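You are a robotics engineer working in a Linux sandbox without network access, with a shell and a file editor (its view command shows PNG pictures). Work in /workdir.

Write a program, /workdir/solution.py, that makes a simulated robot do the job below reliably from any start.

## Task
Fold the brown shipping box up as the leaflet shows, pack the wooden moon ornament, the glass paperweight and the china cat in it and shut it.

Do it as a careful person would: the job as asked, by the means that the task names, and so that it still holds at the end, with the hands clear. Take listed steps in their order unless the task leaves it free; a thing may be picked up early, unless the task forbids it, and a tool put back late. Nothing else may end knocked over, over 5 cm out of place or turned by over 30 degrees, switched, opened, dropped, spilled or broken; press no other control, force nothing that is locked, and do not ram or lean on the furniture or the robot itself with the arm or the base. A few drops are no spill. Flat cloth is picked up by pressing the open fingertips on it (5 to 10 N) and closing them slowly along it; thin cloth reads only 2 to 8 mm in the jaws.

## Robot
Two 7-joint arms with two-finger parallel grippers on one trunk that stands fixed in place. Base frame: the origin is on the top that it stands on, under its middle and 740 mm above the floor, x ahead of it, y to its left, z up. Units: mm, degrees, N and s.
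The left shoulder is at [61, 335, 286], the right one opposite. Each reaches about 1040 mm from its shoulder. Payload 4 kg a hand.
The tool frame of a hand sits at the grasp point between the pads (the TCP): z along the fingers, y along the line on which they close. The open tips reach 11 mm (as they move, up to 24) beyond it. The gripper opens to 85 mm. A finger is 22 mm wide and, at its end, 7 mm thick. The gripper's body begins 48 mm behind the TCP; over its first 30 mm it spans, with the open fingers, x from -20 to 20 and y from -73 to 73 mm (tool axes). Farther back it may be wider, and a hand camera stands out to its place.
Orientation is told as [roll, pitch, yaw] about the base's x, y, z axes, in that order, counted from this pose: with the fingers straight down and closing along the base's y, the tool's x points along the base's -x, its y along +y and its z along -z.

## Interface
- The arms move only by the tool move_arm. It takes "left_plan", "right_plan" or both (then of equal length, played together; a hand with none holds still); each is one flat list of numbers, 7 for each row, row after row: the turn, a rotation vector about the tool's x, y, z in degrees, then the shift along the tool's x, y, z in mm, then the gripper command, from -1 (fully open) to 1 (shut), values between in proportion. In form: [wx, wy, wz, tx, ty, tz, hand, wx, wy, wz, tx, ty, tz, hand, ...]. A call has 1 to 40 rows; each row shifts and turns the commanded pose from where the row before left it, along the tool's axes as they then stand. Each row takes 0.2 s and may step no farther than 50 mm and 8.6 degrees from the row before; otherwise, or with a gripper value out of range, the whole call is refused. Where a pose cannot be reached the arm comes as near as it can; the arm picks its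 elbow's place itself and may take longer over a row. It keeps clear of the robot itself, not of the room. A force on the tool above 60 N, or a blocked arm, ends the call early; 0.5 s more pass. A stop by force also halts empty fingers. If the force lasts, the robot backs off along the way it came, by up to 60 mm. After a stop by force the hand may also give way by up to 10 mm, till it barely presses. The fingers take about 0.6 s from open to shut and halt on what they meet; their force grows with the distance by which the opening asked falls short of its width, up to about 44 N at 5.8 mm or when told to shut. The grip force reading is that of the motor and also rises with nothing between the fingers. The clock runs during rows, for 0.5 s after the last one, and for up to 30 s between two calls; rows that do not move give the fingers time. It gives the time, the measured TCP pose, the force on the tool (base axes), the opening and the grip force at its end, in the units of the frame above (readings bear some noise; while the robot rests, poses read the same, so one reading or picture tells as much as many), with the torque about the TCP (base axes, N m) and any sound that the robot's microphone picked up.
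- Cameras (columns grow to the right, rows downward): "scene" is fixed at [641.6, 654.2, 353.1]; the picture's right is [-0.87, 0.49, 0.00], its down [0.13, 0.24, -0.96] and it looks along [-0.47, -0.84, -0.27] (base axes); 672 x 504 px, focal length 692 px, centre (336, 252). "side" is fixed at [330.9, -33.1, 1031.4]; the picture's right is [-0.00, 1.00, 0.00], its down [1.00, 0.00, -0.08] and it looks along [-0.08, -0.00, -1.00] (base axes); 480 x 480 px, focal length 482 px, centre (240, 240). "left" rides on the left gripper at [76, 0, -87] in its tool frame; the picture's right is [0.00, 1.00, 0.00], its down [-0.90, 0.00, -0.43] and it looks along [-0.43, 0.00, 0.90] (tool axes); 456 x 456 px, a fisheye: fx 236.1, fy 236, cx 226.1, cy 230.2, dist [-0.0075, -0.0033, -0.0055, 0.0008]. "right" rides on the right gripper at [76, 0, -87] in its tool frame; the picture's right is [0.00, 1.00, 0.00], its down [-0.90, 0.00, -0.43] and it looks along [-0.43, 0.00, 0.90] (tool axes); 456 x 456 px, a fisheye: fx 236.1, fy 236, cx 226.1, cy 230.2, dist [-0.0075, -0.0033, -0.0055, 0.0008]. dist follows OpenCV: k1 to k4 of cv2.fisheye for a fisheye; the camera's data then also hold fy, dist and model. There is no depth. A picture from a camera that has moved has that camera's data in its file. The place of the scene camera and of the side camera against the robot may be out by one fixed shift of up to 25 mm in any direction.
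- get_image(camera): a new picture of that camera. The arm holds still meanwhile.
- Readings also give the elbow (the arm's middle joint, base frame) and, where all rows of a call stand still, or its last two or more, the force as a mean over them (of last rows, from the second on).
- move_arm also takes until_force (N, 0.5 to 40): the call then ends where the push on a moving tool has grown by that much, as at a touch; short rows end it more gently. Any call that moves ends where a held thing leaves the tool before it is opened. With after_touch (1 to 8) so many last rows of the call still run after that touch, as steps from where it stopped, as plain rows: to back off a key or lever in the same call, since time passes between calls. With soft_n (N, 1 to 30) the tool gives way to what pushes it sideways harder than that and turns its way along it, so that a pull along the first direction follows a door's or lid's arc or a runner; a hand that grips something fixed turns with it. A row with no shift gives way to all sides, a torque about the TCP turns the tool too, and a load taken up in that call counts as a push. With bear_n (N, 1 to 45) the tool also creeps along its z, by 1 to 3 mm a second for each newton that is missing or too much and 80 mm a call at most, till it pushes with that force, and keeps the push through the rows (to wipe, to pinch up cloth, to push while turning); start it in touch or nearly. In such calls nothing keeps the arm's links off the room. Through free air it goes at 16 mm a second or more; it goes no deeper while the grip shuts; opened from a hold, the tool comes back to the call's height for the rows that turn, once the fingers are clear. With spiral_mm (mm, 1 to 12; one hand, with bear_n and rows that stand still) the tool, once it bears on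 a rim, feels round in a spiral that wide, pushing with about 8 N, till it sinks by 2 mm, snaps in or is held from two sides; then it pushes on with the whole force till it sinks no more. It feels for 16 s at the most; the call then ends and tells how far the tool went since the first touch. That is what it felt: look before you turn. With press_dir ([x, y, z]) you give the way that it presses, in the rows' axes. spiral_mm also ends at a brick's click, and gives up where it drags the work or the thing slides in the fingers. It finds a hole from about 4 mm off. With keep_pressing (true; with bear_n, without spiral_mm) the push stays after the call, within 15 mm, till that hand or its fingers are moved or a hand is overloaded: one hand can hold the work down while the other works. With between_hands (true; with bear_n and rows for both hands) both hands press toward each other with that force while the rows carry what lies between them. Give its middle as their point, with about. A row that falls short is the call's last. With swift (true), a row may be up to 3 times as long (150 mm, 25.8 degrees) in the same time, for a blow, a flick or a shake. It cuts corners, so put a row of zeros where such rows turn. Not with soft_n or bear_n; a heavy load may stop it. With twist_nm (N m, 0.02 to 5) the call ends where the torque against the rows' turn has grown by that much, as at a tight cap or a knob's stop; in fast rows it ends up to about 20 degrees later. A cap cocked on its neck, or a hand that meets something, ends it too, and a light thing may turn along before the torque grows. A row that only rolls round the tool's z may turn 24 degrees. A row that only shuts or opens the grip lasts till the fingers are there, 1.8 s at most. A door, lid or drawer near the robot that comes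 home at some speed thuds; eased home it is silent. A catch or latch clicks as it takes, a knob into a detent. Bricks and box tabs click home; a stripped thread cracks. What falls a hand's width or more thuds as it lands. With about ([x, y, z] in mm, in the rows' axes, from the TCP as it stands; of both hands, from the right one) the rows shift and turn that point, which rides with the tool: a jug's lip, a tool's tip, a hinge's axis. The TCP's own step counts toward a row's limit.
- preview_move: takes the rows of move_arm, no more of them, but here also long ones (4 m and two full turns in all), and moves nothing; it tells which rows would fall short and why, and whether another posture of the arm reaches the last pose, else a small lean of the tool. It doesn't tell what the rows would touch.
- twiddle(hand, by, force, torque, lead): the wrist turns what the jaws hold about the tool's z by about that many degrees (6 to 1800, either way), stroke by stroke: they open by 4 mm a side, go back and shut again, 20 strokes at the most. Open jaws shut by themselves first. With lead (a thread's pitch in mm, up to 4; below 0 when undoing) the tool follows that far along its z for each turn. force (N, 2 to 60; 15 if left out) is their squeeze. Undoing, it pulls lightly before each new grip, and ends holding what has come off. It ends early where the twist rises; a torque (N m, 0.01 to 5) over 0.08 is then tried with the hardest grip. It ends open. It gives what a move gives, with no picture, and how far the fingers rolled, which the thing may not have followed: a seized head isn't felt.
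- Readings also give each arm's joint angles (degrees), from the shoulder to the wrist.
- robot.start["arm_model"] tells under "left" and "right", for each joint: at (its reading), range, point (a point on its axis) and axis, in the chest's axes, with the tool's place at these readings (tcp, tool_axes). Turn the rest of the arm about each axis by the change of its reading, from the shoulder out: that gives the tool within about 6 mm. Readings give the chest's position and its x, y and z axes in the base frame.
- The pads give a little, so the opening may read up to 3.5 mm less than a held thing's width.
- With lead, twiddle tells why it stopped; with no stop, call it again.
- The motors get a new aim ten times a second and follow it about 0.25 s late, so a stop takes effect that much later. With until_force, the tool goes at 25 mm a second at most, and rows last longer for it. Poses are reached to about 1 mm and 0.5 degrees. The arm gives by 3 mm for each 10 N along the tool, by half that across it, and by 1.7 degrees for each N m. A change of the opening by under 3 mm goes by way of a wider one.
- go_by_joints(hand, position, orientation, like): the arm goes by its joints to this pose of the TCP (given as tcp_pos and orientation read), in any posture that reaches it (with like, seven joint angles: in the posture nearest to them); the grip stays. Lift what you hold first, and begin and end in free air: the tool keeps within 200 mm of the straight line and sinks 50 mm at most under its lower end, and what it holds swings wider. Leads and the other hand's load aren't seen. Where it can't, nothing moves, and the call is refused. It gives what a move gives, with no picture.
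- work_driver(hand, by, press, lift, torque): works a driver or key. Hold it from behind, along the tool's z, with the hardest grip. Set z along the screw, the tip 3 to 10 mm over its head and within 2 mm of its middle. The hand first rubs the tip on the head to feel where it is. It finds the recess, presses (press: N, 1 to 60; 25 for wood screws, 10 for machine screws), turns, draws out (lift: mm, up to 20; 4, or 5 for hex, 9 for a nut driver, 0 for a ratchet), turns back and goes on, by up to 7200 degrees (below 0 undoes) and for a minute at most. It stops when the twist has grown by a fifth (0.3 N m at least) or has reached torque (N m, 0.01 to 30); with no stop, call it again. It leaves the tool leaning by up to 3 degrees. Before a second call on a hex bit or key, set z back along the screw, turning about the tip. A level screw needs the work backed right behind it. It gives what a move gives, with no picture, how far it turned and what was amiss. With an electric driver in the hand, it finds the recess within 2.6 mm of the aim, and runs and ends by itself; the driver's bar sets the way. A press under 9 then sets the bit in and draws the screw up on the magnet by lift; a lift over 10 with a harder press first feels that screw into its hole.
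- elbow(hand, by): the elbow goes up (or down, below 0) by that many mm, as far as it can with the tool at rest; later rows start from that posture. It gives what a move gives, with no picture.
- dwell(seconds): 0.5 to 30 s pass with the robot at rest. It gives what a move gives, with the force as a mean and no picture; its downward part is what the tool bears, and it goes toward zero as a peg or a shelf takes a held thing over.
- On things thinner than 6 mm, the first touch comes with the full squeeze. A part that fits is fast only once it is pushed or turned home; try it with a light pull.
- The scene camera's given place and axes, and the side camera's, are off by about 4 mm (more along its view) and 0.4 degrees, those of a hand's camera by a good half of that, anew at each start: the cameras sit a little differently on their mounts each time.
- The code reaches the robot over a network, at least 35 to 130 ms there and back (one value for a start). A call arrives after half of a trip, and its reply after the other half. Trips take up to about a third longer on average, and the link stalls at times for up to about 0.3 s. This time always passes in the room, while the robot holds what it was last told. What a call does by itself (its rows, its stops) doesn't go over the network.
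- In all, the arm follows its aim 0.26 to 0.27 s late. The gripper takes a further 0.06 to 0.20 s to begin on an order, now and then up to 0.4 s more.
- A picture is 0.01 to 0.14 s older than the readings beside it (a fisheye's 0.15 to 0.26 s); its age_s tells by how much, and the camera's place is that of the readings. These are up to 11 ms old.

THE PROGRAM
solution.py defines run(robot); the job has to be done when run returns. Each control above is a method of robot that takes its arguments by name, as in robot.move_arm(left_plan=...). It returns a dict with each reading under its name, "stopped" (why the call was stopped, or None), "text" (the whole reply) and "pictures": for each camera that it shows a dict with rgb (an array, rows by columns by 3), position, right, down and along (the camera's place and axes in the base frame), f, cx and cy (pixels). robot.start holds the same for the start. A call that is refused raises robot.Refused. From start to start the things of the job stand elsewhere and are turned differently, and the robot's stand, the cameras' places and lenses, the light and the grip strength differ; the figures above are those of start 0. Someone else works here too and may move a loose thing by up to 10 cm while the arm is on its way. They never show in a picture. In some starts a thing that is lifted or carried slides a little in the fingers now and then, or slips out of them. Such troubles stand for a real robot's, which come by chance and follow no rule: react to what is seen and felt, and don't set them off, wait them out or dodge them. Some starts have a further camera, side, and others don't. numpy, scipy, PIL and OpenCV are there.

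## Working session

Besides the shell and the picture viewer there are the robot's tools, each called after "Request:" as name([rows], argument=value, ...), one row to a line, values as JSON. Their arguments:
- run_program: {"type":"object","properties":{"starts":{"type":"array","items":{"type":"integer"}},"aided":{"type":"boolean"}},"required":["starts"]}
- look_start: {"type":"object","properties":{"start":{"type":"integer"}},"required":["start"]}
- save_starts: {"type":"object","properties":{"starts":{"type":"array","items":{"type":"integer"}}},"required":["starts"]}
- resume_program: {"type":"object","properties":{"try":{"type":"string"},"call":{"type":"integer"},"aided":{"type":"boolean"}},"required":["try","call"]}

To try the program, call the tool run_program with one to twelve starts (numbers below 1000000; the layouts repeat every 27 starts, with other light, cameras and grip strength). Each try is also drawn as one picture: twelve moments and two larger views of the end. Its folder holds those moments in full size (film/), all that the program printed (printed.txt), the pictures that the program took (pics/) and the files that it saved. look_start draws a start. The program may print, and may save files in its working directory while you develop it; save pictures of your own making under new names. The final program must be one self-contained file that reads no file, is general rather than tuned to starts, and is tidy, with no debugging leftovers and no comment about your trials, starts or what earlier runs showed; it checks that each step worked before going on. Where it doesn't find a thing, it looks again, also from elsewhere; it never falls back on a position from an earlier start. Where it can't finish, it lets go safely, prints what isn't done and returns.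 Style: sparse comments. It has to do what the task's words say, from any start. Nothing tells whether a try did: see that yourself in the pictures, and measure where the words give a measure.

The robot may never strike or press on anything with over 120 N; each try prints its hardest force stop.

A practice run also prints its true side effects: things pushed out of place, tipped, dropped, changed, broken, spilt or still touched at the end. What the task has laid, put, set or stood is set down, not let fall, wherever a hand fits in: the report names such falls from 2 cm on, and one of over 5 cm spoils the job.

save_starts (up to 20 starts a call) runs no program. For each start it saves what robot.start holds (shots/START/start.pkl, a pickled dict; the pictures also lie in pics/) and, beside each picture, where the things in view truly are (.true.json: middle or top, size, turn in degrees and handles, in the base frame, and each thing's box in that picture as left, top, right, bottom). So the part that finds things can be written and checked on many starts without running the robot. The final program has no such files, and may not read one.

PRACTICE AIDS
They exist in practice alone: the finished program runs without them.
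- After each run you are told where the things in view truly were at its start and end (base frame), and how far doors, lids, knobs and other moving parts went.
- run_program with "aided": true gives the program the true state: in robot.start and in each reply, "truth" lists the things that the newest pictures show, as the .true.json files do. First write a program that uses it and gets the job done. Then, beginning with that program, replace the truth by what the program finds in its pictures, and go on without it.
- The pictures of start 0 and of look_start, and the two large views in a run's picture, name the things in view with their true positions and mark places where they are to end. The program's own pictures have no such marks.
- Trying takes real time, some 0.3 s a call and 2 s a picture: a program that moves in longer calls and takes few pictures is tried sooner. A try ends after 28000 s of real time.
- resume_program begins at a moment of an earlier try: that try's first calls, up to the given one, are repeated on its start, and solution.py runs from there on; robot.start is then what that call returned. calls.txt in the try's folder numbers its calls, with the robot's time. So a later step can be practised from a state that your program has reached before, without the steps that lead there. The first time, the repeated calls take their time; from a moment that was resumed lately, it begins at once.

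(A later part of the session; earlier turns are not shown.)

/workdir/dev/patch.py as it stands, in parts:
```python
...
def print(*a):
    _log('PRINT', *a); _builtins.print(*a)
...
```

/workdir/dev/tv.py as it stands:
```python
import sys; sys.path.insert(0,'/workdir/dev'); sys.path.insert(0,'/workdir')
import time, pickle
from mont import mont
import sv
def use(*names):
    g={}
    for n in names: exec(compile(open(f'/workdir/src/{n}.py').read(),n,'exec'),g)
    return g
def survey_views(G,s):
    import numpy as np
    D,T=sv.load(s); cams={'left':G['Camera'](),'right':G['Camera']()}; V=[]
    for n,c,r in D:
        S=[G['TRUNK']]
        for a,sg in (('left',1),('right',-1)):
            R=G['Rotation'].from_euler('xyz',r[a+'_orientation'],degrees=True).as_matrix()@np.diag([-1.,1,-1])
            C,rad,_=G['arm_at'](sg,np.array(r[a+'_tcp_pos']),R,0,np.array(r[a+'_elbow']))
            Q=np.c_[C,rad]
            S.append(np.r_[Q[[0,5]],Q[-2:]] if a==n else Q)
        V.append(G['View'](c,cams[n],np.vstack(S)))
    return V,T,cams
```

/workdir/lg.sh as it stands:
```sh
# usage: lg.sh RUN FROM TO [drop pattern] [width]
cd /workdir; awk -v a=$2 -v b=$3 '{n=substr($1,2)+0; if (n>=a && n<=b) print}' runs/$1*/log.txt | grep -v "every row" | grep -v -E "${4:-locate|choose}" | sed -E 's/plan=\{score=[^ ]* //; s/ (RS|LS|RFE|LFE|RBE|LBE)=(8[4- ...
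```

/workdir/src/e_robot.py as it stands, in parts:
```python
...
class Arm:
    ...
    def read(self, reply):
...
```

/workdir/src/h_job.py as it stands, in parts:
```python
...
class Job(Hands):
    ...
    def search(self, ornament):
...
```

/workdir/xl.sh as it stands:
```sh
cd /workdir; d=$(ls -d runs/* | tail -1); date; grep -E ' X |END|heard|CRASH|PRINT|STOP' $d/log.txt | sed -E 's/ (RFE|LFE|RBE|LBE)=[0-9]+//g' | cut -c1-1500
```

```bash
cd /workdir && for s in 58 61 63 65 66 67 73 77; do echo "== $s"; grep -E "PRINT|STOP|FAILED|CRASH|END|thud|crack" runs/075_start$s/log.txt | sed -E 's/ (RS|LS|RFE|LFE|RBE|LBE)=(8[0-9]|9[0-9]|10[0-4])//g' | cut -c1-200; done
```

```text
== 58
#313 522s PRINT Looking again, as there is no free way for the hands.
#803 1343s PRINT The box is folded, packed and shut.
#810 1354s END TRUE [238 106 180.0 FW=89 WT=95 IW=84 BW=90 LID=92 FL=98 RW=88 LW=88] cpu 227
== 61
#334 541s PRINT Looking again, as a finger came down on the wall.
#812 1298s PRINT While packing the china cat: it was moved.
#816 1302s FAILED packing the china cat [180 150 -60.0 FW=90 WT=83 IW=90 BW=43 FL=94 RW=47 LW=47] TRUE [179 147 -60.0 FW=89 WT=88 IW=91 BW=42 FL=96 RW=44 LW=46]
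#954 1513s PRINT The box is folded, packed and shut.
#960 1520s END TRUE [225 136 -129.0 FW=89 WT=87 IW=92 BW=90 LID=92 FL=98 RW=88 LW=88] cpu 332
== 63
#342 594s PRINT While locking the front: the inner wall jammed.
#347 599s FAILED locking the front [226 23 167.8 FW=47 WT=1 IW=1] TRUE [225 23 168.0 FW=40 WT=17 IW=1]
#377 649s FAILED rolling the front over [204 -60 168.1 FW=68 WT=12 IW=1] TRUE [207 -57 168.0 tilt=6 FW=60 WT=19 IW=2 BW=6]
#404 700s FAILED rolling the front over [192 -90 166.4 LS=78 FW=39 WT=20 IW=1] TRUE [199 -91 165.0 FW=53 WT=17 IW=1 BW=3 LID=-1]
#482 828s FAILED locking the front [201 -93 164.9 FW=50 WT=54 IW=45] TRUE [200 -93 165.0 FW=54 WT=48 IW=63 BW=3 LID=-1]
#518 886s FAILED locking the front [201 -92 164.8 FW=51 WT=54 IW=45] TRUE [200 -93 165.0 FW=52 WT=48 IW=65 BW=3 LID=-2]
#792 1286s PRINT While packing the glass paperweight: it was moved.
#796 1289s FAILED packing the glass paperweight [231 49 170.6 FW=93 WT=84 IW=91 BW=42 FL=94 RW=47 LW=47] TRUE [232 48 171.0 FW=89 WT=87 IW=92 BW=42 FL=95 RW=47 LW=48]
#925 1487s PRINT The box is folded, packed and shut.
#935 1496s END TRUE [229 43 171.0 FW=89 WT=87 IW=92 BW=90 LID=92 FL=98 RW=88 LW=88] cpu 318
== 65
#182 266s PRINT Looking again, as there is no room for it.
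#952 1401s PRINT The box is folded, packed and shut.
#962 1411s END TRUE [150 -124 179.0 FW=89 WT=92 IW=87 BW=90 LID=93 FL=97 RW=88 LW=88] cpu 273
== 66
#472 819s FAILED creasing the flap [401 131 123.0 FW=91 WT=78 IW=91 FL=10 RW=47 LW=48] TRUE [400 131 123.0 FW=89 WT=91 IW=88 FL=8 RW=49 LW=49]
#644 1114s PRINT While packing the china cat: it was moved.
#648 1118s FAILED packing the china cat [409 136 121.6 FW=90 WT=75 IW=91 BW=41 FL=98 RW=54 LW=51] TRUE [409 135 122.0 FW=89 WT=91 IW=88 BW=41 FL=95 RW=49 LW=49]
#755 1298s PRINT The box is folded, packed and shut.
#759 1304s END TRUE [401 133 120.0 FW=89 WT=91 IW=88 BW=90 LID=92 FL=100 RW=88 LW=88] cpu 286
== 67
#502 860s PRINT While packing the wooden moon ornament: it was moved.
#506 864s FAILED packing the wooden moon ornament [285 -31 180.1 FW=90 WT=62 IW=96 BW=43 FL=98 RW=48 LW=42] TRUE [285 -31 -180.0 FW=89 WT=91 IW=88 BW=42 FL=96 RW=47 LW=42]
#635 1073s PRINT The box is folded, packed and shut.
#637 1080s END TRUE [286 -35 178.0 FW=89 WT=91 IW=88 BW=90 LID=92 FL=98 RW=88 LW=88] cpu 239
== 73
#803 1264s PRINT The box is folded, packed and shut.
#807 1270s END TRUE [331 189 52.0 FW=89 WT=92 IW=88 BW=90 LID=92 FL=98 RW=88 LW=88] cpu 283
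== 77
#77 139s STOP stopped in row 11 (left hand): the held thing left the tool; the commanded pose is now the measured one
#77 139s PRINT While setting the glass paperweight aside: stopped in row 11 (left hand): the held thing left the tool; the commanded pose is now the measured one.
#81 142s FAILED setting the glass paperweight aside [9 167 187.0] TRUE [10 166 -173.0]
#500 867s STOP stopped in row 2 (left hand): the force on the tool passed its limit at 60 N (the readings are from after the stop); the commanded pose is now the measured one
#500 867s PRINT While locking the front: stopped in row 2 (left hand): the force on the tool passed its limit at 60 N (the readings are from after the stop); the commanded pose is now the measured one
#505 871s FAILED locking the front [184 -195 51.8 FW=52 WT=41 IW=2] TRUE [201 -210 52.0 tilt=7 FW=89 WT=71 IW=103 BW=-9 LID=-2]
#510 888s PRINT Looking again, as the box was moved.
#902 1559s PRINT The box is folded, packed and shut.
#904 1564s END TRUE [238 -205 132.0 FW=89 WT=81 IW=98 BW=85 LID=92 FL=98 RW=88 LW=88] cpu 342
```

```bash
cd /workdir && sh lg.sh 075_start63 270 560 "locate|choose|options" 175; echo; sh lg.sh 075_start77 470 560 "choose|options" 175
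```

```text
#273 472s front edge y=-168 force=4.5 push=6.3 ground=0.51 
#285 490s DONE raising the front [231 60 169.4 RBE=82 FW=49 WT=1 IW=1] TRUE [232 58 170.0 FW=47 WT=1 IW=1]
#285 490s plan step=rolling the front over margin=19.5 side=1 work={x=-15 yaw=-90 tilt=-24} help={spot=(0,100) yaw=0 lean=(0,0)}} 
#307 535s roll at=(-186,8) force=(-0,0,-0) TRUE [232 58 170.0 FW=47 WT=1 IW=1]
#308 538s roll at=(-126,8) force=(-0,-1,1) TRUE [232 58 170.0 FW=71 WT=3 IW=2]
#309 543s roll at=(-30,68) force=(-2,-34,16) TRUE [234 46 167.0 tilt=8 RFE=151 LFE=151 FW=93 WT=8 IW=1 BW=8]
#310 545s roll at=(-36,50) force=(-3,-21,8) TRUE [224 21 168.0 RFE=144 LFE=144 FW=92 WT=14 IW=4 BW=1 LID=-1]
#311 546s roll at=(-35,42) force=(-0,-25,23) TRUE [224 20 168.0 RFE=144 LFE=144 FW=92 WT=12 IW=6 BW=1 LID=-1]
#313 550s roll at=(-30,55) force=(-2,-25,7) TRUE [224 19 168.0 tilt=3 RFE=144 LFE=144 FW=92 WT=12 IW=5 BW=3]
#318 555s DONE rolling the front over [224 23 167.9 RBE=82 FW=49 WT=40 IW=2] TRUE [225 24 168.0 FW=52]
#318 555s plan step=locking the front margin=20.0 side=1 work={x=0 yaw=180 tilt=-12} help={spot=(0,58) yaw=180 lean=(-14,14)}} 
#336 584s roll at=(-86,34) force=(-0,-1,0) gap=42.1 TRUE [225 24 168.0 FW=44]
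#338 588s roll at=(-62,50) force=(0,-1,0) gap=42.5 TRUE [225 24 168.0 FW=60 WT=2 IW=2]
#339 590s roll at=(-38,47) force=(-1,-3,0) gap=42.5 TRUE [225 24 168.0 FW=76 WT=1 IW=2]
#340 591s roll at=(-39,35) force=(1,-1,2) gap=42.5 TRUE [225 24 168.0 FW=81 WT=4 IW=4]
#341 593s roll at=(-43,18) force=(1,-2,14) gap=42.5 TRUE [225 24 168.0 FW=71 WT=13 IW=12]
#342 594s roll at=(-49,5) force=(0,-17,25) gap=44.1 TRUE [225 24 168.0 FW=49 WT=41 IW=11]
#342 594s PRINT While locking the front: the inner wall jammed.
#347 599s FAILED locking the front [226 23 167.8 RFE=94 RBE=83 FW=47 WT=1 IW=1] TRUE [225 23 168.0 FW=40 WT=17 IW=1]
#347 599s plan step=rolling the front over margin=15.8 side=1 work={x=0 yaw=-90 tilt=-12} help={spot=(0,100) yaw=0 lean=(20,0)}} 
#366 629s roll at=(-186,8) force=(-0,0,-0) TRUE [225 23 168.0 FW=40 WT=17 IW=1]
#367 632s roll at=(-126,8) force=(0,-1,0) TRUE [225 23 168.0 FW=60 WT=20 IW=2]
#368 637s roll at=(-30,68) force=(-3,-38,18) TRUE [219 -6 168.0 tilt=16 RFE=142 LFE=142 FW=92 WT=17 IW=1 BW=16]
#369 639s roll at=(-36,50) force=(-4,-36,16) TRUE [219 -5 168.0 tilt=7 RFE=155 LFE=155 FW=93 WT=17 IW=1 BW=7]
#370 640s roll at=(-35,42) force=(-3,-41,15) TRUE [218 -6 168.0 tilt=4 RFE=156 LFE=156 FW=93 WT=17 IW=1 BW=4]
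#372 645s roll at=(-30,55) force=(-2,-33,14) TRUE [217 -11 168.0 tilt=9 RFE=156 LFE=156 FW=93 WT=17 IW=1 BW=9]
#377 649s FAILED rolling the front over [204 -60 168.1 RFE=94 FW=68 WT=12 IW=1] TRUE [207 -57 168.0 tilt=6 FW=60 WT=19 IW=2 BW=6]
#377 649s plan step=rolling the front over margin=20.0 side=1 work={x=-15 yaw=90 tilt=-24} help={spot=(0,100) yaw=0 lean=(14,-14)}} 
#393 680s roll at=(-186,8) force=(-0,-0,-1) TRUE [207 -57 168.0 tilt=3 FW=52 WT=17 IW=1 BW=4]
#394 684s roll at=(-126,8) force=(-0,-0,0) TRUE [207 -57 168.0 tilt=3 FW=60 WT=18 IW=1 BW=3]
#395 688s roll at=(-30,68) force=(-5,-33,16) TRUE [209 -74 164.0 tilt=12 RFE=139 LFE=156 FW=93 WT=17 IW=1 BW=12]
#396 690s roll at=(-36,50) force=(-8,-32,12) TRUE [210 -77 163.0 tilt=4 RFE=138 LFE=157 FW=93 WT=17 IW=1 BW=4]
#397 692s roll at=(-35,42) force=(-5,-26,7) TRUE [199 -95 165.0 tilt=1 RFE=136 LFE=157 FW=93 WT=17 IW=1 BW=3]
#399 696s roll at=(-30,55) force=(-4,-24,7) TRUE [198 -97 165.0 tilt=6 RFE=133 LFE=157 FW=93 WT=17 IW=1 BW=6]
#404 700s FAILED rolling the front over [192 -90 166.4 LS=78 RFE=94 FW=39 WT=20 IW=1] TRUE [199 -91 165.0 LFE=94 FW=53 WT=17 IW=1 BW=3 LID=-1]
#404 700s plan step=rolling the front over margin=14.6 side=-1 work={x=0 yaw=-90 tilt=-24} help={spot=(40,55) yaw=90 lean=(14,-14)}} 
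#427 743s roll at=(-186,8) force=(-0,0,-0) TRUE [200 -92 165.0 LFE=94 FW=53 WT=17 IW=1 BW=3 LID=-1]
#428 747s roll at=(-126,8) force=(0,-0,-0) TRUE [200 -93 165.0 LFE=94 FW=62 WT=18 IW=1 BW=3 LID=-1]
#429 751s roll at=(-30,68) force=(1,-1,3) TRUE [200 -93 165.0 RFE=98 LFE=100 FW=91 WT=58 IW=10 BW=3 LID=-1]
#430 753s roll at=(-36,50) force=(-2,1,3) TRUE [200 -93 165.0 LFE=94 FW=78 WT=91 IW=11 BW=3 LID=-1]
#431 755s roll at=(-35,42) force=(1,-0,8) TRUE [200 -93 165.0 LFE=95 FW=80 WT=91 IW=18 BW=3 LID=-1]
#432 756s roll at=(-35,35) force=(-0,1,11) TRUE [200 -93 165.0 LFE=95 FW=82 WT=84 IW=34 BW=3 LID=-1]
#433 758s roll at=(-36,28) force=(1,2,14) TRUE [200 -93 165.0 LFE=95 FW=84 WT=72 IW=58 BW=3 LID=-1]
#434 759s roll at=(-39,22) force=(-1,2,2) TRUE [200 -93 165.0 FW=87 WT=78 IW=69 BW=3 LID=-1]
#435 760s roll at=(-44,18) force=(-2,4,1) TRUE [200 -93 165.0 FW=88 WT=85 IW=70 BW=3 LID=-1]
#437 765s roll at=(-30,55) force=(0,-0,0) TRUE [200 -93 165.0 FW=54 WT=48 IW=37 BW=3 LID=-1]
#442 770s DONE rolling the front over [200 -94 165.1 RFE=94 FW=51 WT=51 IW=42] TRUE [199 -93 165.0 FW=54 WT=48 IW=37 BW=3 LID=-1]
#442 770s plan step=locking the front margin=15.0 side=1 work={x=15 yaw=180 tilt=0} help={spot=(0,58) yaw=180 lean=(-20,0)}} 
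#459 798s roll at=(-86,34) force=(-0,-3,-1) gap=42.4 TRUE [199 -93 165.0 FW=91 WT=48 IW=37 BW=3 LID=-1]
#461 802s roll at=(-62,50) force=(0,-1,2) gap=42.4 TRUE [199 -93 165.0 FW=86 WT=57 IW=38 BW=3 LID=-1]
#462 804s roll at=(-38,47) force=(-1,-2,1) gap=42.8 TRUE [199 -93 165.0 FW=87 WT=55 IW=42 BW=3 LID=-1]
#463 805s roll at=(-39,35) force=(1,-1,2) gap=42.8 TRUE [199 -93 165.0 FW=87 WT=66 IW=47 BW=3 LID=-1]
#464 807s roll at=(-43,18) force=(0,1,1) gap=42.8 TRUE [199 -93 165.0 FW=86 WT=79 IW=58 BW=3 LID=-1]
#465 808s roll at=(-49,5) force=(-0,3,1) gap=42.8 TRUE [199 -93 165.0 FW=87 WT=80 IW=66 BW=3 LID=-1]
#466 809s roll at=(-53,4) force=(1,5,-2) gap=36.3 TRUE [200 -93 165.0 FW=87 WT=80 IW=71 BW=3 LID=-1]
#467 811s roll at=(-57,4) force=(-0,6,-3) gap=29.0 TRUE [200 -93 165.0 FW=88 WT=79 IW=77 BW=3 LID=-1]
#468 812s roll at=(-68,6) force=(-1,-3,0) gap=9.2 TRUE [200 -93 165.0 FW=90 WT=70 IW=110 BW=3 LID=-1]
#469 813s roll at=(-68,6) force=(-0,-4,0) gap=9.2 TRUE [200 -93 165.0 FW=90 WT=70 IW=110 BW=3 LID=-1]
#477 824s rim z=47.0 force=(-2,6,27) clicks=0 TRUE [200 -93 165.0 RFE=94 LFE=94 FW=57 WT=54 IW=69 BW=3 LID=-1]
#482 828s FAILED locking the front [201 -93 164.9 LS=94 RFE=94 FW=50 WT=54 IW=45] TRUE [200 -93 165.0 LFE=94 FW=54 WT=48 IW=63 BW=3 LID=-1]
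#482 828s plan step=locking the front margin=12.6 side=1 work={x=0 yaw=180 tilt=0} help={spot=(0,58) yaw=180 lean=(-20,0)}} 
#495 856s roll at=(-86,34) force=(-1,-2,-1) gap=42.3 TRUE [200 -93 165.0 LFE=94 FW=90 WT=48 IW=62 BW=3 LID=-1]
#497 860s roll at=(-62,50) force=(-0,-0,1) gap=42.3 TRUE [200 -93 165.0 LFE=94 FW=59 WT=51 IW=64 BW=3 LID=-1]
#498 861s roll at=(-38,47) force=(-0,-2,1) gap=42.8 TRUE [200 -93 165.0 LFE=94 FW=85 WT=48 IW=62 BW=3 LID=-1]
#499 863s roll at=(-39,35) force=(1,-1,1) gap=42.8 TRUE [200 -93 165.0 LFE=94 FW=84 WT=52 IW=66 BW=3 LID=-1]
#500 865s roll at=(-43,18) force=(-1,3,1) gap=42.8 TRUE [200 -93 165.0 FW=82 WT=55 IW=78 BW=3 LID=-1]
#501 866s roll at=(-49,5) force=(0,6,2) gap=43.6 TRUE [200 -93 165.0 FW=84 WT=44 IW=95 BW=3 LID=-1]
#502 867s roll at=(-53,4) force=(-0,9,-2) gap=37.1 TRUE [200 -93 165.0 FW=85 WT=42 IW=102 BW=3 LID=-1]
#503 868s roll at=(-57,4) force=(-1,9,-4) gap=29.3 TRUE [200 -92 165.0 FW=87 WT=42 IW=109 BW=3 LID=-1]
#504 870s roll at=(-68,6) force=(-1,-2,1) gap=9.2 TRUE [200 -92 165.0 FW=90 WT=67 IW=113 BW=3 LID=-1]
#505 871s roll at=(-68,6) force=(-1,-2,-0) gap=9.2 TRUE [200 -92 165.0 FW=90 WT=67 IW=113 BW=3 LID=-1]
#513 882s rim z=47.2 force=(-4,4,26) clicks=0 TRUE [200 -92 165.0 RFE=97 LFE=94 FW=53 WT=52 IW=71 BW=3 LID=-2]
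#518 886s FAILED locking the front [201 -92 164.8 RFE=94 RBE=83 FW=51 WT=54 IW=45] TRUE [200 -93 165.0 LFE=94 FW=52 WT=48 IW=65 BW=3 LID=-2]
#518 886s plan step=locking the front margin=20.0 side=1 work={x=-15 yaw=180 tilt=-24} help={spot=(0,58) yaw=0 lean=(14,-14)}} 
#537 921s roll at=(-86,34) force=(0,-3,-0) gap=42.4 TRUE [200 -93 165.0 RFE=94 LFE=94 FW=91 WT=48 IW=65 BW=3 LID=-2]
#539 925s roll at=(-62,50) force=(-0,-0,0) gap=42.2 TRUE [200 -93 165.0 LFE=94 FW=58 WT=50 IW=66 BW=3 LID=-2]
#540 927s roll at=(-38,47) force=(-0,-3,1) gap=42.4 TRUE [200 -93 165.0 LFE=94 FW=90 WT=48 IW=65 BW=3 LID=-2]
#541 928s roll at=(-39,35) force=(1,-2,1) gap=42.4 TRUE [200 -93 165.0 LFE=94 FW=87 WT=50 IW=66 BW=3 LID=-2]
#542 930s roll at=(-43,18) force=(-0,-1,1) gap=42.7 TRUE [200 -93 165.0 FW=82 WT=56 IW=76 BW=3 LID=-2]
#543 932s roll at=(-49,5) force=(0,4,2) gap=42.7 TRUE [200 -93 165.0 FW=84 WT=47 IW=91 BW=3 LID=-2]
#544 933s roll at=(-53,4) force=(-0,8,-1) gap=36.6 TRUE [200 -92 165.0 FW=85 WT=44 IW=98 BW=3 LID=-2]
#545 934s roll at=(-57,4) force=(-0,6,-3) gap=28.8 TRUE [200 -92 165.0 FW=87 WT=44 IW=107 BW=3 LID=-2]
#546 936s roll at=(-68,6) force=(0,-4,1) gap=9.2 TRUE [200 -92 165.0 FW=90 WT=70 IW=110 BW=3 LID=-2]
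#547 937s roll at=(-68,6) force=(-0,-6,1) gap=9.2 TRUE [200 -92 165.0 FW=90 WT=70 IW=110 BW=3 LID=-2]
#553 946s move_arm heard: click, click
#556 949s rim z=51.8 force=(-2,3,27) clicks=2 TRUE [200 -92 165.0 FW=91 WT=89 IW=90 BW=3 LID=-2]

#471 820s roll at=(-30,55) force=(0,0,0) TRUE [201 -206 51.0 FW=51 WT=48 IW=37]
#476 824s locate box=[202 -205 50.9 LFE=102 FW=53 WT=54 IW=30] share=0.96 TRUE [201 -205 51.0 FW=51 WT=48 IW=37]
#476 824s locate box=[202 -205 50.9 LFE=102 FW=53 WT=54 IW=30] share=0.97 TRUE [201 -205 51.0 FW=51 WT=48 IW=37]
#476 824s DONE rolling the front over [202 -205 50.9 LFE=102 FW=53 WT=54 IW=30] TRUE [201 -205 51.0 FW=51 WT=48 IW=37]
#476 824s plan step=locking the front margin=20.0 side=-1 work={x=0 yaw=0 tilt=12} help={spot=(0,58) yaw=180 lean=(0,20)}} 
#484 843s locate box=[203 -206 50.9 LFE=102 FW=53 WT=52 IW=32] share=0.95 TRUE [201 -205 51.0 FW=51 WT=48 IW=37]
#490 849s locate box=[203 -206 50.9 LFE=102 FW=52 WT=53 IW=33] share=0.92 TRUE [201 -206 51.0 FW=51 WT=48 IW=37]
#491 854s roll at=(-86,34) force=(1,-2,-1) gap=41.6 TRUE [201 -206 51.0 FW=89 WT=48 IW=37]
#493 857s roll at=(-62,50) force=(0,-1,2) gap=41.9 TRUE [201 -207 51.0 FW=87 WT=54 IW=37]
#494 859s roll at=(-38,47) force=(-1,-2,2) gap=42.7 TRUE [201 -207 51.0 FW=86 WT=57 IW=41]
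#495 860s roll at=(-39,35) force=(-1,-1,0) gap=42.0 TRUE [201 -207 51.0 FW=85 WT=68 IW=48]
#496 862s roll at=(-43,18) force=(1,1,2) gap=42.0 TRUE [201 -207 51.0 FW=86 WT=79 IW=58]
#497 864s roll at=(-49,5) force=(1,2,2) gap=42.4 TRUE [201 -207 51.0 FW=88 WT=88 IW=65]
#498 865s roll at=(-53,4) force=(-0,3,-1) gap=36.7 TRUE [201 -208 51.0 FW=88 WT=88 IW=70]
#499 866s roll at=(-57,4) force=(0,5,0) gap=28.2 TRUE [201 -208 51.0 FW=88 WT=88 IW=75]
#500 867s STOP stopped in row 2 (left hand): the force on the tool passed its limit at 60 N (the readings are from after the stop); the commanded pose is now the measured one
#500 867s PRINT While locking the front: stopped in row 2 (left hand): the force on the tool passed its limit at 60 N (the readings are from after the stop); the commanded pos
#505 871s locate box=[183 -195 51.8 LFE=102 FW=50 WT=49 IW=33] share=0.55 TRUE [201 -210 52.0 tilt=7 FW=89 WT=71 IW=103 BW=-9 LID=-2]
#505 871s locate box=[184 -195 51.8 LFE=102 FW=52 WT=41 IW=2] share=0.64 TRUE [201 -210 52.0 tilt=7 FW=89 WT=71 IW=103 BW=-9 LID=-2]
#505 871s FAILED locking the front [184 -195 51.8 LFE=102 FW=52 WT=41 IW=2] TRUE [201 -210 52.0 tilt=7 FW=89 WT=71 IW=103 BW=-9 LID=-2]
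#505 871s locate box=[184 -195 51.7 RFE=94 LFE=102 FW=52 WT=41 IW=2] share=0.64 TRUE [201 -210 52.0 tilt=7 FW=89 WT=71 IW=103 BW=-9 LID=-2]
#505 871s plan step=locking the front margin=20.0 side=-1 work={x=15 yaw=0 tilt=12} help={spot=(0,100) yaw=180 lean=(0,0)}} 
#510 888s locate box=[236 -229 52.2 RFE=94 LFE=102 FW=53 WT=38 IW=2] share=0.91 TRUE [234 -229 52.0 FW=51 WT=49 IW=61]
#510 888s PRINT Looking again, as the box was moved.
#518 898s locate box=[236 -230 52.5 RFE=94 LFE=102 FW=57 WT=47 IW=2] share=0.98 TRUE [234 -229 52.0 FW=51 WT=49 IW=61]
#518 898s locate box=[236 -229 52.5 RFE=94 LFE=102 FW=51 WT=72 IW=35] share=1.0 TRUE [234 -229 52.0 FW=51 WT=49 IW=61]
#518 898s plan step=locking the front margin=20.0 side=-1 work={x=15 yaw=0 tilt=12} help={spot=(0,58) yaw=90 lean=(0,20)}} 
#527 916s locate box=[236 -230 52.1 RFE=94 LFE=102 FW=54 WT=69 IW=34] share=0.97 TRUE [234 -229 52.0 FW=51 WT=49 IW=61]
#533 922s locate box=[236 -231 52.3 RFE=94 LFE=102 FW=54 WT=69 IW=34] share=0.96 TRUE [234 -230 52.0 FW=51 WT=49 IW=61]
#534 926s roll at=(-86,34) force=(0,-2,0) gap=42.0 TRUE [234 -230 52.0 FW=90 WT=49 IW=61]
#536 930s roll at=(-62,50) force=(-0,-0,0) gap=42.0 TRUE [234 -231 52.0 FW=62 WT=52 IW=62]
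#537 932s roll at=(-38,47) force=(0,-3,2) gap=42.2 TRUE [234 -231 52.0 FW=84 WT=49 IW=61]
#538 933s roll at=(-39,35) force=(-1,-2,-0) gap=42.2 TRUE [234 -231 52.0 FW=86 WT=53 IW=65]
#539 935s roll at=(-43,18) force=(0,2,0) gap=42.2 TRUE [235 -231 52.0 FW=84 WT=59 IW=78]
#540 936s roll at=(-49,5) force=(1,2,0) gap=42.2 TRUE [235 -231 52.0 FW=86 WT=62 IW=88]
#541 938s roll at=(-53,4) force=(1,3,-0) gap=36.7 TRUE [235 -232 52.0 FW=87 WT=62 IW=92]
#542 940s roll at=(-57,4) force=(-1,3,-1) gap=28.1 TRUE [235 -233 52.0 FW=88 WT=63 IW=96]
#543 941s roll at=(-68,6) force=(-2,-5,-0) gap=9.3 TRUE [235 -233 52.0 FW=90 WT=71 IW=109]
#544 942s roll at=(-68,6) force=(-2,-5,-0) gap=9.3 TRUE [235 -233 52.0 FW=90 WT=71 IW=109]
#550 950s move_arm heard: click, click
#552 953s rim z=49.9 force=(-3,-0,24) clicks=2 TRUE [235 -233 52.0 FW=89 WT=84 IW=95]
#557 957s locate box=[237 -235 52.2 RFE=94 LFE=102 LBE=83 FW=93 WT=88 IW=90] share=0.97 TRUE [235 -233 52.0 FW=89 WT=84 IW=95]
#557 957s locate box=[237 -235 52.2 LFE=102 LBE=82 FW=93 WT=88 IW=90] share=0.97 TRUE [235 -233 52.0 FW=89 WT=84 IW=95]
#557 957s DONE locking the front [237 -235 52.2 LFE=102 LBE=82 FW=89 WT=89 IW=90] TRUE [235 -233 52.0 FW=89 WT=84 IW=95]
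#557 957s plan step=left wing margin=20.0 side=-1 work={along=-20 yaw=0 tilt=-22} help={spot=(45,207) yaw=270 lean=(0,0)}} 
```

```bash
cd /workdir && python3 - <<'E'
import glob,re
for step in ('rolling the front over','locking the front'):
    print(step)
    for f in sorted(glob.glob('runs/0[67]*/log.txt')):
        if int(f[5:8])<68: continue
        L=open(f).read().split('\n'); plan=None
        for l in L:
            if f'plan step={step}' in l: plan=re.sub(r'.*work=','',l); rim=''; c=l.split()[0]
            if ' rim z=' in l: rim=l.split('rim ')[1].split('TRUE')[0]
            if plan and re.search(f'(DONE|FAILED) {step}',l):
                print(' ',f[5:-8],c,l.split()[2],plan,rim,re.findall(r'TRUE.*(FW=\S+ WT=\S+ IW=\d+)',l)); plan=None
E
```

```text
rolling the front over
  068_start54 #246 DONE {x=15 yaw=90 tilt=24} help={spot=(0,58) yaw=180 lean=(-14,14)}}   ['FW=50 WT=48 IW=32']
  068_start56 #256 DONE {x=15 yaw=-90 tilt=24} help={spot=(-40,55) yaw=90 lean=(-14,-14)}}   ['FW=50 WT=55 IW=33']
  068_start62 #379 DONE {x=0 yaw=-90 tilt=0} help={spot=(0,100) yaw=0 lean=(14,14)}}   ['FW=50 WT=51 IW=32']
  068_start70 #223 DONE {x=0 yaw=-90 tilt=-12} help={spot=(0,100) yaw=0 lean=(0,20)}}   ['FW=51 WT=54 IW=31']
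  069_start57 #234 DONE {x=15 yaw=-90 tilt=12} help={spot=(0,100) yaw=180 lean=(-14,14)}}   ['FW=51 WT=54 IW=27']
  069_start62 #364 DONE {x=-15 yaw=-90 tilt=0} help={spot=(0,100) yaw=90 lean=(14,14)}}   []
  069_start71 #211 DONE {x=0 yaw=-90 tilt=24} help={spot=(0,100) yaw=90 lean=(14,14)}}   ['FW=49 WT=49 IW=32']
  069_start74 #320 DONE {x=0 yaw=-90 tilt=12} help={spot=(0,100) yaw=90 lean=(-20,0)}}   ['FW=48 WT=48 IW=37']
  069_start75 #224 DONE {x=15 yaw=-90 tilt=12} help={spot=(0,100) yaw=180 lean=(-20,0)}}   ['FW=50 WT=55 IW=30']
  069_start77 #385 DONE {x=-15 yaw=90 tilt=-12} help={spot=(0,100) yaw=90 lean=(0,20)}}   ['FW=34 WT=39 IW=2']
  070_start55 #229 DONE {x=0 yaw=-90 tilt=-24} help={spot=(0,58) yaw=90 lean=(0,20)}}   []
  070_start59 #219 DONE {x=15 yaw=90 tilt=24} help={spot=(0,58) yaw=180 lean=(-14,14)}}   ['FW=50 WT=49 IW=38']
  070_start62 #339 DONE {x=15 yaw=-90 tilt=12} help={spot=(0,58) yaw=180 lean=(-14,14)}}   ['FW=51 WT=49 IW=42']
  070_start73 #295 DONE {x=0 yaw=-90 tilt=-12} help={spot=(0,100) yaw=0 lean=(14,14)}}   ['FW=51 WT=54 IW=32']
  070_start74 #269 DONE {x=15 yaw=-90 tilt=-12} help={spot=(0,100) yaw=90 lean=(0,20)}}   ['FW=51 WT=49 IW=31']
  073_start58 #294 DONE {x=-15 yaw=-90 tilt=-24} help={spot=(40,55) yaw=90 lean=(14,-14)}}   ['FW=14 WT=72 IW=1']
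  073_start59 #265 DONE {x=0 yaw=-90 tilt=-12} help={spot=(0,100) yaw=0 lean=(14,14)}}   ['FW=48 WT=47 IW=34']
  073_start60 #301 DONE {x=0 yaw=-90 tilt=-12} help={spot=(0,100) yaw=180 lean=(14,14)}}   ['FW=24 WT=76 IW=1']
  073_start62 #447 DONE {x=0 yaw=-90 tilt=12} help={spot=(0,100) yaw=180 lean=(0,20)}}   ['FW=49 WT=55 IW=28']
  073_start73 #444 DONE {x=0 yaw=-90 tilt=0} help={spot=(0,100) yaw=90 lean=(0,20)}}   ['FW=15 WT=75 IW=1']
  073_start77 #501 DONE {x=0 yaw=-90 tilt=24} help={spot=(0,58) yaw=180 lean=(0,20)}}   ['FW=15 WT=74 IW=1']
  074_start58 #295 FAILED {x=0 yaw=-90 tilt=-24} help={spot=(0,100) yaw=90 lean=(-14,14)}}   ['FW=49 WT=1 IW=1']
  074_start58 #325 DONE {x=-15 yaw=-90 tilt=-24} help={spot=(0,100) yaw=90 lean=(-14,14)}}   ['FW=51 WT=48 IW=38']
  075_start58 #421 DONE {x=0 yaw=-90 tilt=-24} help={spot=(0,100) yaw=90 lean=(-14,14)}}   ['FW=50 WT=55 IW=28']
  075_start61 #438 DONE {x=0 yaw=-90 tilt=-12} help={spot=(0,100) yaw=0 lean=(0,20)}}   ['FW=50 WT=49 IW=27']
  075_start63 #285 DONE {x=-15 yaw=-90 tilt=-24} help={spot=(0,100) yaw=0 lean=(0,0)}}   []
  075_start63 #347 FAILED {x=0 yaw=-90 tilt=-12} help={spot=(0,100) yaw=0 lean=(20,0)}}   ['FW=60 WT=19 IW=2']
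  075_start63 #377 FAILED {x=-15 yaw=90 tilt=-24} help={spot=(0,100) yaw=0 lean=(14,-14)}}   ['FW=53 WT=17 IW=1']
  075_start63 #404 DONE {x=0 yaw=-90 tilt=-24} help={spot=(40,55) yaw=90 lean=(14,-14)}}   ['FW=54 WT=48 IW=37']
  075_start64 #408 DONE {x=15 yaw=-90 tilt=0} help={spot=(0,100) yaw=90 lean=(-14,14)}}   ['FW=53 WT=34 IW=1']
  075_start65 #445 DONE {x=15 yaw=-90 tilt=24} help={spot=(-40,55) yaw=90 lean=(-14,-14)}}   ['FW=50 WT=55 IW=32']
  075_start66 #294 DONE {x=0 yaw=-90 tilt=-12} help={spot=(0,100) yaw=0 lean=(14,14)}}   ['FW=51 WT=49 IW=36']
  075_start67 #269 DONE {x=0 yaw=-90 tilt=12} help={spot=(0,100) yaw=0 lean=(0,20)}}   ['FW=51 WT=56 IW=30']
  075_start73 #376 DONE {x=0 yaw=-90 tilt=-24} help={spot=(0,58) yaw=0 lean=(0,20)}}   ['FW=50 WT=55 IW=29']
  075_start77 #446 DONE {x=15 yaw=-90 tilt=24} help={spot=(0,58) yaw=180 lean=(0,20)}}   ['FW=51 WT=48 IW=37']
locking the front
  068_start54 #271 DONE {x=0 yaw=180 tilt=0} help={spot=(0,58) yaw=180 lean=(-14,14)}}  z=47.5 force=(-5,5,26) clicks=2  ['FW=89 WT=90 IW=89']
  068_start56 #280 DONE {x=0 yaw=0 tilt=12} help={spot=(-40,55) yaw=90 lean=(-14,-14)}}  z=43.7 force=(-1,-2,27) clicks=2  ['FW=89 WT=81 IW=98']
  068_start62 #404 DONE {x=0 yaw=180 tilt=0} help={spot=(0,58) yaw=0 lean=(14,14)}}  z=47.7 force=(-2,-7,25) clicks=2  ['FW=89 WT=88 IW=92']
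  068_start70 #247 DONE {x=0 yaw=180 tilt=-12} help={spot=(0,58) yaw=0 lean=(0,20)}}  z=48.0 force=(-6,-4,23) clicks=2  ['FW=89 WT=88 IW=91']
  069_start57 #259 DONE {x=15 yaw=180 tilt=12} help={spot=(0,100) yaw=180 lean=(-14,14)}}  z=49.8 force=(-4,-4,24) clicks=2  ['FW=89 WT=88 IW=92']
  069_start62 #404 FAILED {x=-15 yaw=0 tilt=0} help={spot=(0,100) yaw=90 lean=(14,14)}}   ['FW=41 WT=52 IW=12']
  069_start62 #432 FAILED {x=0 yaw=0 tilt=-12} help={spot=(0,100) yaw=90 lean=(14,14)}}   ['FW=45 WT=45 IW=25']
  069_start62 #460 FAILED {x=-15 yaw=0 tilt=-12} help={spot=(0,100) yaw=0 lean=(14,14)}}   ['FW=45 WT=52 IW=26']
  069_start62 #486 FAILED {x=15 yaw=0 tilt=-12} help={spot=(0,100) yaw=0 lean=(14,14)}}   ['FW=16 WT=82 IW=26']
  069_start71 #237 DONE {x=0 yaw=0 tilt=0} help={spot=(0,58) yaw=0 lean=(14,14)}}  z=47.4 force=(-5,-4,24) clicks=2  ['FW=89 WT=90 IW=89']
  069_start74 #347 FAILED {x=0 yaw=180 tilt=12} help={spot=(0,58) yaw=0 lean=(-20,0)}}   ['FW=48 WT=38 IW=50']
  069_start74 #374 FAILED {x=15 yaw=180 tilt=12} help={spot=(0,58) yaw=0 lean=(-20,0)}}   ['FW=42 WT=48 IW=50']
  069_start74 #401 FAILED {x=0 yaw=0 tilt=12} help={spot=(0,58) yaw=0 lean=(-20,0)}}   ['FW=42 WT=48 IW=50']
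  069_start74 #428 FAILED {x=0 yaw=0 tilt=0} help={spot=(0,100) yaw=0 lean=(20,0)}}   ['FW=42 WT=48 IW=50']
  069_start74 #458 FAILED {x=-15 yaw=0 tilt=0} help={spot=(0,58) yaw=0 lean=(20,0)}}   ['FW=18 WT=58 IW=50']
  069_start75 #249 DONE {x=0 yaw=0 tilt=0} help={spot=(0,58) yaw=0 lean=(14,14)}}  z=47.5 force=(-5,-0,26) clicks=2  ['FW=89 WT=90 IW=89']
  069_start77 #413 FAILED {x=0 yaw=180 tilt=-12} help={spot=(0,58) yaw=90 lean=(0,20)}}   ['FW=50 WT=56 IW=36']
  069_start77 #443 FAILED {x=0 yaw=0 tilt=-12} help={spot=(0,58) yaw=90 lean=(0,20)}}   ['FW=18 WT=73 IW=36']
  069_start77 #472 FAILED {x=-15 yaw=0 tilt=0} help={spot=(0,58) yaw=90 lean=(0,20)}}   ['FW=17 WT=73 IW=36']
  069_start77 #500 FAILED {x=15 yaw=180 tilt=-12} help={spot=(0,58) yaw=90 lean=(0,20)}}   ['FW=16 WT=75 IW=36']
  069_start77 #528 FAILED {x=0 yaw=180 tilt=-12} help={spot=(0,58) yaw=90 lean=(0,20)}}   ['FW=13 WT=75 IW=36']
  070_start55 #253 FAILED {x=0 yaw=180 tilt=-12} help={spot=(0,58) yaw=90 lean=(0,20)}}   ['FW=28 WT=64 IW=1']
  070_start55 #274 DONE {x=-15 yaw=180 tilt=-12} help={spot=(0,58) yaw=90 lean=(0,20)}}  z=49.3 force=(-4,1,24) clicks=2  ['FW=89 WT=94 IW=85']
  070_start59 #243 DONE {x=0 yaw=0 tilt=0} help={spot=(0,58) yaw=180 lean=(14,14)}}  z=47.7 force=(-1,3,27) clicks=2  ['FW=89 WT=88 IW=92']
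  070_start62 #364 DONE {x=0 yaw=0 tilt=0} help={spot=(0,58) yaw=180 lean=(-14,14)}}  z=48.2 force=(-1,8,24) clicks=2  ['FW=89 WT=83 IW=96']
  070_start73 #320 DONE {x=0 yaw=180 tilt=-12} help={spot=(0,58) yaw=0 lean=(14,14)}}  z=47.1 force=(-8,-1,26) clicks=2  ['FW=89 WT=95 IW=84']
  070_start74 #293 DONE {x=15 yaw=180 tilt=-12} help={spot=(0,58) yaw=90 lean=(0,20)}}  z=49.8 force=(-4,-10,27) clicks=2  ['FW=89 WT=87 IW=92']
  073_start58 #330 FAILED {x=0 yaw=180 tilt=-24} help={spot=(0,58) yaw=180 lean=(-14,14)}}   ['FW=11 WT=93 IW=7']
  073_start58 #368 FAILED {x=15 yaw=180 tilt=-24} help={spot=(0,58) yaw=180 lean=(-14,14)}}   ['FW=10 WT=93 IW=10']
  073_start58 #400 FAILED {x=-15 yaw=180 tilt=-24} help={spot=(0,58) yaw=180 lean=(-14,14)}}   ['FW=11 WT=93 IW=11']
  073_start58 #430 FAILED {x=0 yaw=180 tilt=-24} help={spot=(0,58) yaw=180 lean=(-14,14)}}   ['FW=10 WT=93 IW=12']
  073_start58 #460 FAILED {x=-15 yaw=180 tilt=-24} help={spot=(0,58) yaw=180 lean=(-14,14)}}   ['FW=10 WT=93 IW=12']
  073_start58 #491 FAILED {x=15 yaw=180 tilt=-24} help={spot=(0,58) yaw=180 lean=(-14,14)}}   ['FW=10 WT=93 IW=12']
  073_start59 #290 DONE {x=0 yaw=180 tilt=0} help={spot=(0,58) yaw=0 lean=(14,14)}}  z=47.8 force=(-5,1,22) clicks=2  ['FW=89 WT=87 IW=92']
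  073_start60 #329 FAILED {x=0 yaw=180 tilt=-12} help={spot=(0,58) yaw=180 lean=(14,14)}}   ['FW=33 WT=76 IW=1']
  073_start60 #354 DONE {x=15 yaw=180 tilt=-12} help={spot=(0,58) yaw=180 lean=(14,14)}}  z=48.8 force=(-3,1,31) clicks=2  ['FW=89 WT=95 IW=84']
  073_start62 #472 DONE {x=0 yaw=0 tilt=12} help={spot=(0,58) yaw=180 lean=(0,20)}}  z=49.8 force=(-4,-3,23) clicks=2  ['FW=89 WT=87 IW=92']
  073_start73 #483 FAILED {x=15 yaw=180 tilt=12} help={spot=(0,58) yaw=0 lean=(-20,0)}}   ['FW=13 WT=92 IW=7']
  073_start73 #515 FAILED {x=0 yaw=0 tilt=12} help={spot=(0,58) yaw=0 lean=(-20,0)}}   ['FW=10 WT=93 IW=9']
  073_start73 #549 FAILED {x=15 yaw=0 tilt=12} help={spot=(0,58) yaw=0 lean=(-20,0)}}   ['FW=10 WT=93 IW=9']
  073_start73 #580 FAILED {x=-15 yaw=0 tilt=12} help={spot=(0,58) yaw=0 lean=(0,20)}}   ['FW=10 WT=94 IW=10']
  073_start73 #611 FAILED {x=15 yaw=0 tilt=12} help={spot=(0,58) yaw=0 lean=(0,20)}}   ['FW=10 WT=94 IW=10']
  073_start77 #527 FAILED {x=0 yaw=0 tilt=12} help={spot=(0,100) yaw=180 lean=(0,0)}}   ['FW=12 WT=92 IW=8']
  073_start77 #561 FAILED {x=15 yaw=0 tilt=12} help={spot=(0,100) yaw=180 lean=(0,0)}}   ['FW=11 WT=93 IW=8']
  073_start77 #591 FAILED {x=0 yaw=0 tilt=12} help={spot=(0,100) yaw=180 lean=(0,0)}}   ['FW=10 WT=94 IW=8']
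  073_start77 #621 FAILED {x=15 yaw=0 tilt=12} help={spot=(0,100) yaw=180 lean=(0,0)}}   ['FW=10 WT=94 IW=8']
  073_start77 #651 FAILED {x=0 yaw=180 tilt=24} help={spot=(0,58) yaw=0 lean=(14,14)}}   ['FW=10 WT=94 IW=9']
  073_start77 #692 FAILED {x=15 yaw=180 tilt=24} help={spot=(0,58) yaw=0 lean=(14,14)}}   ['FW=10 WT=94 IW=9']
  074_start58 #351 DONE {x=0 yaw=180 tilt=-24} help={spot=(0,58) yaw=180 lean=(-14,14)}}  z=52.4 force=(-2,2,26) clicks=2  ['FW=89 WT=84 IW=94']
  075_start58 #459 DONE {x=0 yaw=180 tilt=-24} help={spot=(0,58) yaw=180 lean=(-14,14)}}  z=51.1 force=(-1,0,28) clicks=2  ['FW=89 WT=95 IW=84']
  075_start61 #463 DONE {x=0 yaw=180 tilt=-12} help={spot=(0,58) yaw=0 lean=(0,20)}}  z=49.6 force=(-5,1,27) clicks=2  ['FW=89 WT=89 IW=90']
  075_start63 #318 FAILED {x=0 yaw=180 tilt=-12} help={spot=(0,58) yaw=180 lean=(-14,14)}}   ['FW=40 WT=17 IW=1']
  075_start63 #442 FAILED {x=15 yaw=180 tilt=0} help={spot=(0,58) yaw=180 lean=(-20,0)}}  z=47.0 force=(-2,6,27) clicks=0  ['FW=54 WT=48 IW=63']
  075_start63 #482 FAILED {x=0 yaw=180 tilt=0} help={spot=(0,58) yaw=180 lean=(-20,0)}}  z=47.2 force=(-4,4,26) clicks=0  ['FW=52 WT=48 IW=65']
  075_start63 #518 DONE {x=-15 yaw=180 tilt=-24} help={spot=(0,58) yaw=0 lean=(14,-14)}}  z=51.8 force=(-2,3,27) clicks=2  ['FW=89 WT=89 IW=90']
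  075_start64 #436 FAILED {x=0 yaw=0 tilt=12} help={spot=(0,100) yaw=180 lean=(-14,14)}}   ['FW=53 WT=54 IW=2']
  075_start64 #468 FAILED {x=15 yaw=0 tilt=12} help={spot=(0,100) yaw=180 lean=(-14,14)}}   ['FW=53 WT=57 IW=34']
  075_start64 #499 DONE {x=-15 yaw=0 tilt=12} help={spot=(0,100) yaw=180 lean=(-14,14)}}  z=49.8 force=(-1,9,27) clicks=2  ['FW=89 WT=84 IW=95']
  075_start65 #482 DONE {x=15 yaw=0 tilt=24} help={spot=(0,58) yaw=180 lean=(-14,-14)}}  z=51.6 force=(-0,-1,25) clicks=2  ['FW=89 WT=92 IW=87']
  075_start66 #331 DONE {x=-15 yaw=180 tilt=0} help={spot=(0,58) yaw=0 lean=(14,14)}}  z=47.3 force=(-5,2,24) clicks=2  ['FW=89 WT=91 IW=88']
  075_start67 #296 DONE {x=0 yaw=0 tilt=12} help={spot=(0,58) yaw=0 lean=(0,20)}}  z=48.1 force=(-0,6,23) clicks=2  ['FW=89 WT=91 IW=88']
  075_start73 #403 DONE {x=0 yaw=180 tilt=-12} help={spot=(0,58) yaw=0 lean=(14,14)}}  z=49.3 force=(-6,2,26) clicks=2  ['FW=89 WT=93 IW=86']
  075_start77 #476 FAILED {x=0 yaw=0 tilt=12} help={spot=(0,58) yaw=180 lean=(0,20)}}   ['FW=89 WT=71 IW=103']
  075_start77 #518 DONE {x=15 yaw=0 tilt=12} help={spot=(0,58) yaw=90 lean=(0,20)}}  z=49.9 force=(-3,-0,24) clicks=2  ['FW=89 WT=84 IW=95']
```

```bash
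cd /workdir/dev && cat tb.py; python3 tb.py 075_start63 200 -93 165 467 478; python3 tb.py 075_start63 200 -92 165 545 556; python3 tr.py 075_start77 497 498 499 500 501
```

```text
"""tb.py RUN x y yaw CALLS.. : tips and forces in the box's frame"""
from tr import *
T=load(sys.argv[1]); B=Frame(*map(float,sys.argv[2:5]))
for k in range(int(sys.argv[5]),int(sys.argv[6])+1):
    if k in T:
        print(k,T[k][0][:5],*[f"| {B.local(tip_of((x.p,x.axes)))} F{B.axes.T@x.force} g{x.gap:.0f}" for x in T[k][1]])
467 move_ | [ 15. -67.   3.] F[-1.  6. -3.] g29 | [-0. 59.  6.] F[ 0. -1. 28.] g0
468 move_ | [ 15. -73.   4.] F[-0. -4.  0.] g9 | [-0. 59.  6.] F[-1.  1. 28.] g0
469 move_ | [ 15. -73.   4.] F[-2. -3.  0.] g9 | [-0. 59.  6.] F[ 0. -0. 28.] g0
470 move_ | [ 15. -70.   5.] F[-0. -0. -0.] g22 | [-0. 59.  6.] F[-1. -0. 28.] g0
471 move_ | [ 16. -71.  70.] F[ 0. -0. -0.] g22 | [-0. 59.  6.] F[-0. -1. 28.] g0
472 move_ | [ 16. -72.  58.] F[-0.  0. -0.] g0 | [-0. 59.  6.] F[-0. -1. 26.] g0
473 move_ | [ 15. -72.  48.] F[ 0. -1.  1.] g0 | [-0. 59.  6.] F[ 0. -1. 28.] g0
474 move_ | [ 15. -71.  47.] F[ 1. -1.  6.] g0 | [-0. 59.  6.] F[-0. -0. 27.] g0
475 move_ | [ 15. -71.  47.] F[ 2. -3. 15.] g0 | [-0. 59.  6.] F[-0.  0. 27.] g0
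476 move_ | [ 16. -71.  47.] F[ 2. -4. 20.] g0 | [-0. 59.  6.] F[-0. -0. 26.] g0
477 move_ | [ 16. -71.  47.] F[ 3. -6. 26.] g0 | [-0. 59.  6.] F[ 0.  0. 27.] g0
478 move_ | [ 17. -73. 109.] F[ 0.  1. -1.] g0 | [-0. 59.  6.] F[-0.  0. 27.] g0
545 move_ | [-15. -66.   7.] F[-0.  5. -4.] g29 | [ 0. 55.  5.] F[-1. -2. 28.] g0
546 move_ | [-15. -74.   9.] F[ 1. -6.  2.] g9 | [ 0. 55.  5.] F[-1. -0. 28.] g0
547 move_ | [-15. -74.   9.] F[ 0. -5.  0.] g9 | [ 0. 55.  5.] F[-1. -2. 27.] g0
548 move_ | [-15. -74.   9.] F[ 0. -0.  0.] g22 | [ 0. 55.  5.] F[-1. -1. 28.] g0
549 move_ | [-15. -71.  69.] F[1. 0. 0.] g22 | [ 0. 55.  5.] F[-1. -1. 27.] g0
550 move_ | [-15. -72.  63.] F[ 0.  0. -0.] g0 | [ 0. 55.  5.] F[-1. -0. 28.] g0
551 move_ | [-15. -71.  53.] F[ 0.  0. -0.] g0 | [ 0. 55.  5.] F[-1. -0. 28.] g0
552 move_ | [-15. -71.  53.] F[0. 0. 6.] g0 | [ 0. 55.  5.] F[-2. -0. 27.] g0
553 move_ | [-15. -70.  53.] F[ 2. -1. 11.] g0 | [ 1. 55.  5.] F[-1. -0. 27.] g0
554 move_ | [-16. -70.  53.] F[ 2.  0. 17.] g0 | [ 1. 55.  5.] F[-2. -0. 26.] g0
555 move_ | [-16. -70.  52.] F[ 2. -1. 21.] g0 | [ 1. 55.  5.] F[-0. -2. 27.] g0
556 move_ | [-15. -69.  52.] F[ 4. -2. 27.] g0 | [ 1. 55.  5.] F[-1. -1. 27.] g0
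497 move_arm real: knuckle-knuckle 35 knuckle-f2 52 f2-knuckle 52 | top: knuckle-knuckle 35
    [ 153. -167.   25.] yaw -129 [-16.  13.] F [ 0.  6. 26.] q [ 94.  43.   8. 111.  37.  16.   6.] elbow [ 48.  45. 595.] off [-19.  -0.  -1.]
    [ 260. -246.   31.] yaw 51 [8. 9.] F [-2.  2.  2.] q [ 31.  32.   3. 138.   7.  21.  16.] elbow [ 253. -221.  644.] off [-1.  2.  0.]
498 move_arm real: knuckle-knuckle 37 f2-knuckle 54 knuckle-f2 55 | top: knuckle-knuckle 37
    [ 153. -167.   25.] yaw -129 [-16.  13.] F [-0.  6. 26.] q [ 94.  43.   8. 111.  37.  16.   6.] elbow [ 48.  45. 595.] off [-19.   0.  -0.]
    [ 261. -247.   30.] yaw 51 [8. 9.] F [-2.  2. -0.] q [ 31.  32.   3. 138.   7.  21.  16.] elbow [ 255. -219.  645.] off [-1.  5.  2.]
499 move_arm real: knuckle-knuckle 37 f2-knuckle 54 knuckle-f2 58 | top: knuckle-knuckle 37
    [ 153. -168.   25.] yaw -129 [-16.  13.] F [-0.  4. 26.] q [ 94.  43.   8. 111.  37.  16.   6.] elbow [ 48.  45. 595.] off [-18.   0.  -0.]
    [ 260. -247.   30.] yaw 51 [8. 9.] F [-4.  4.  1.] q [ 31.  32.   4. 138.   8.  21.  16.] elbow [ 253. -216.  643.] off [-2.  6.  0.]
500 move_arm real: knuckle-knuckle 41 f2-knuckle 57 knuckle-b110 66 | top: knuckle-knuckle 41
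    [ 152. -169.   27.] yaw -130 [-16.  13.] F [-1. -0.  2.] q [ 94.  42.   8. 110.  37.  16.   6.] elbow [ 48.  45. 595.] off [-18.  -0.  -1.]
    [ 261. -247.   32.] yaw 51 [8. 9.] F [ 2. -1.  4.] q [ 31.  32.   3. 138.   8.  22.  16.] elbow [ 253. -220.  644.] off [-0.  4.  0.]
501 move_arm real: knuckle-f2 62 knuckle-f1 66 knuckle-knuckle 68 | top: knuckle-f2 62
    [ 156. -174.   37.] yaw -129 [-16.  14.] F [ 3. -2. 19.] q [ 94.  42.   9. 110.  37.  17.   6.] elbow [ 45.  51. 600.] off [-21.  -0.  -1.]
    [ 258. -247.  133.] yaw 51 [ 6. 10.] F [ -3.   2. -16.] q [ 31.  13.   1. 133.   8.  45.  15.] elbow [ 143. -284.  696.] off [ 1. -2.  1.]
```

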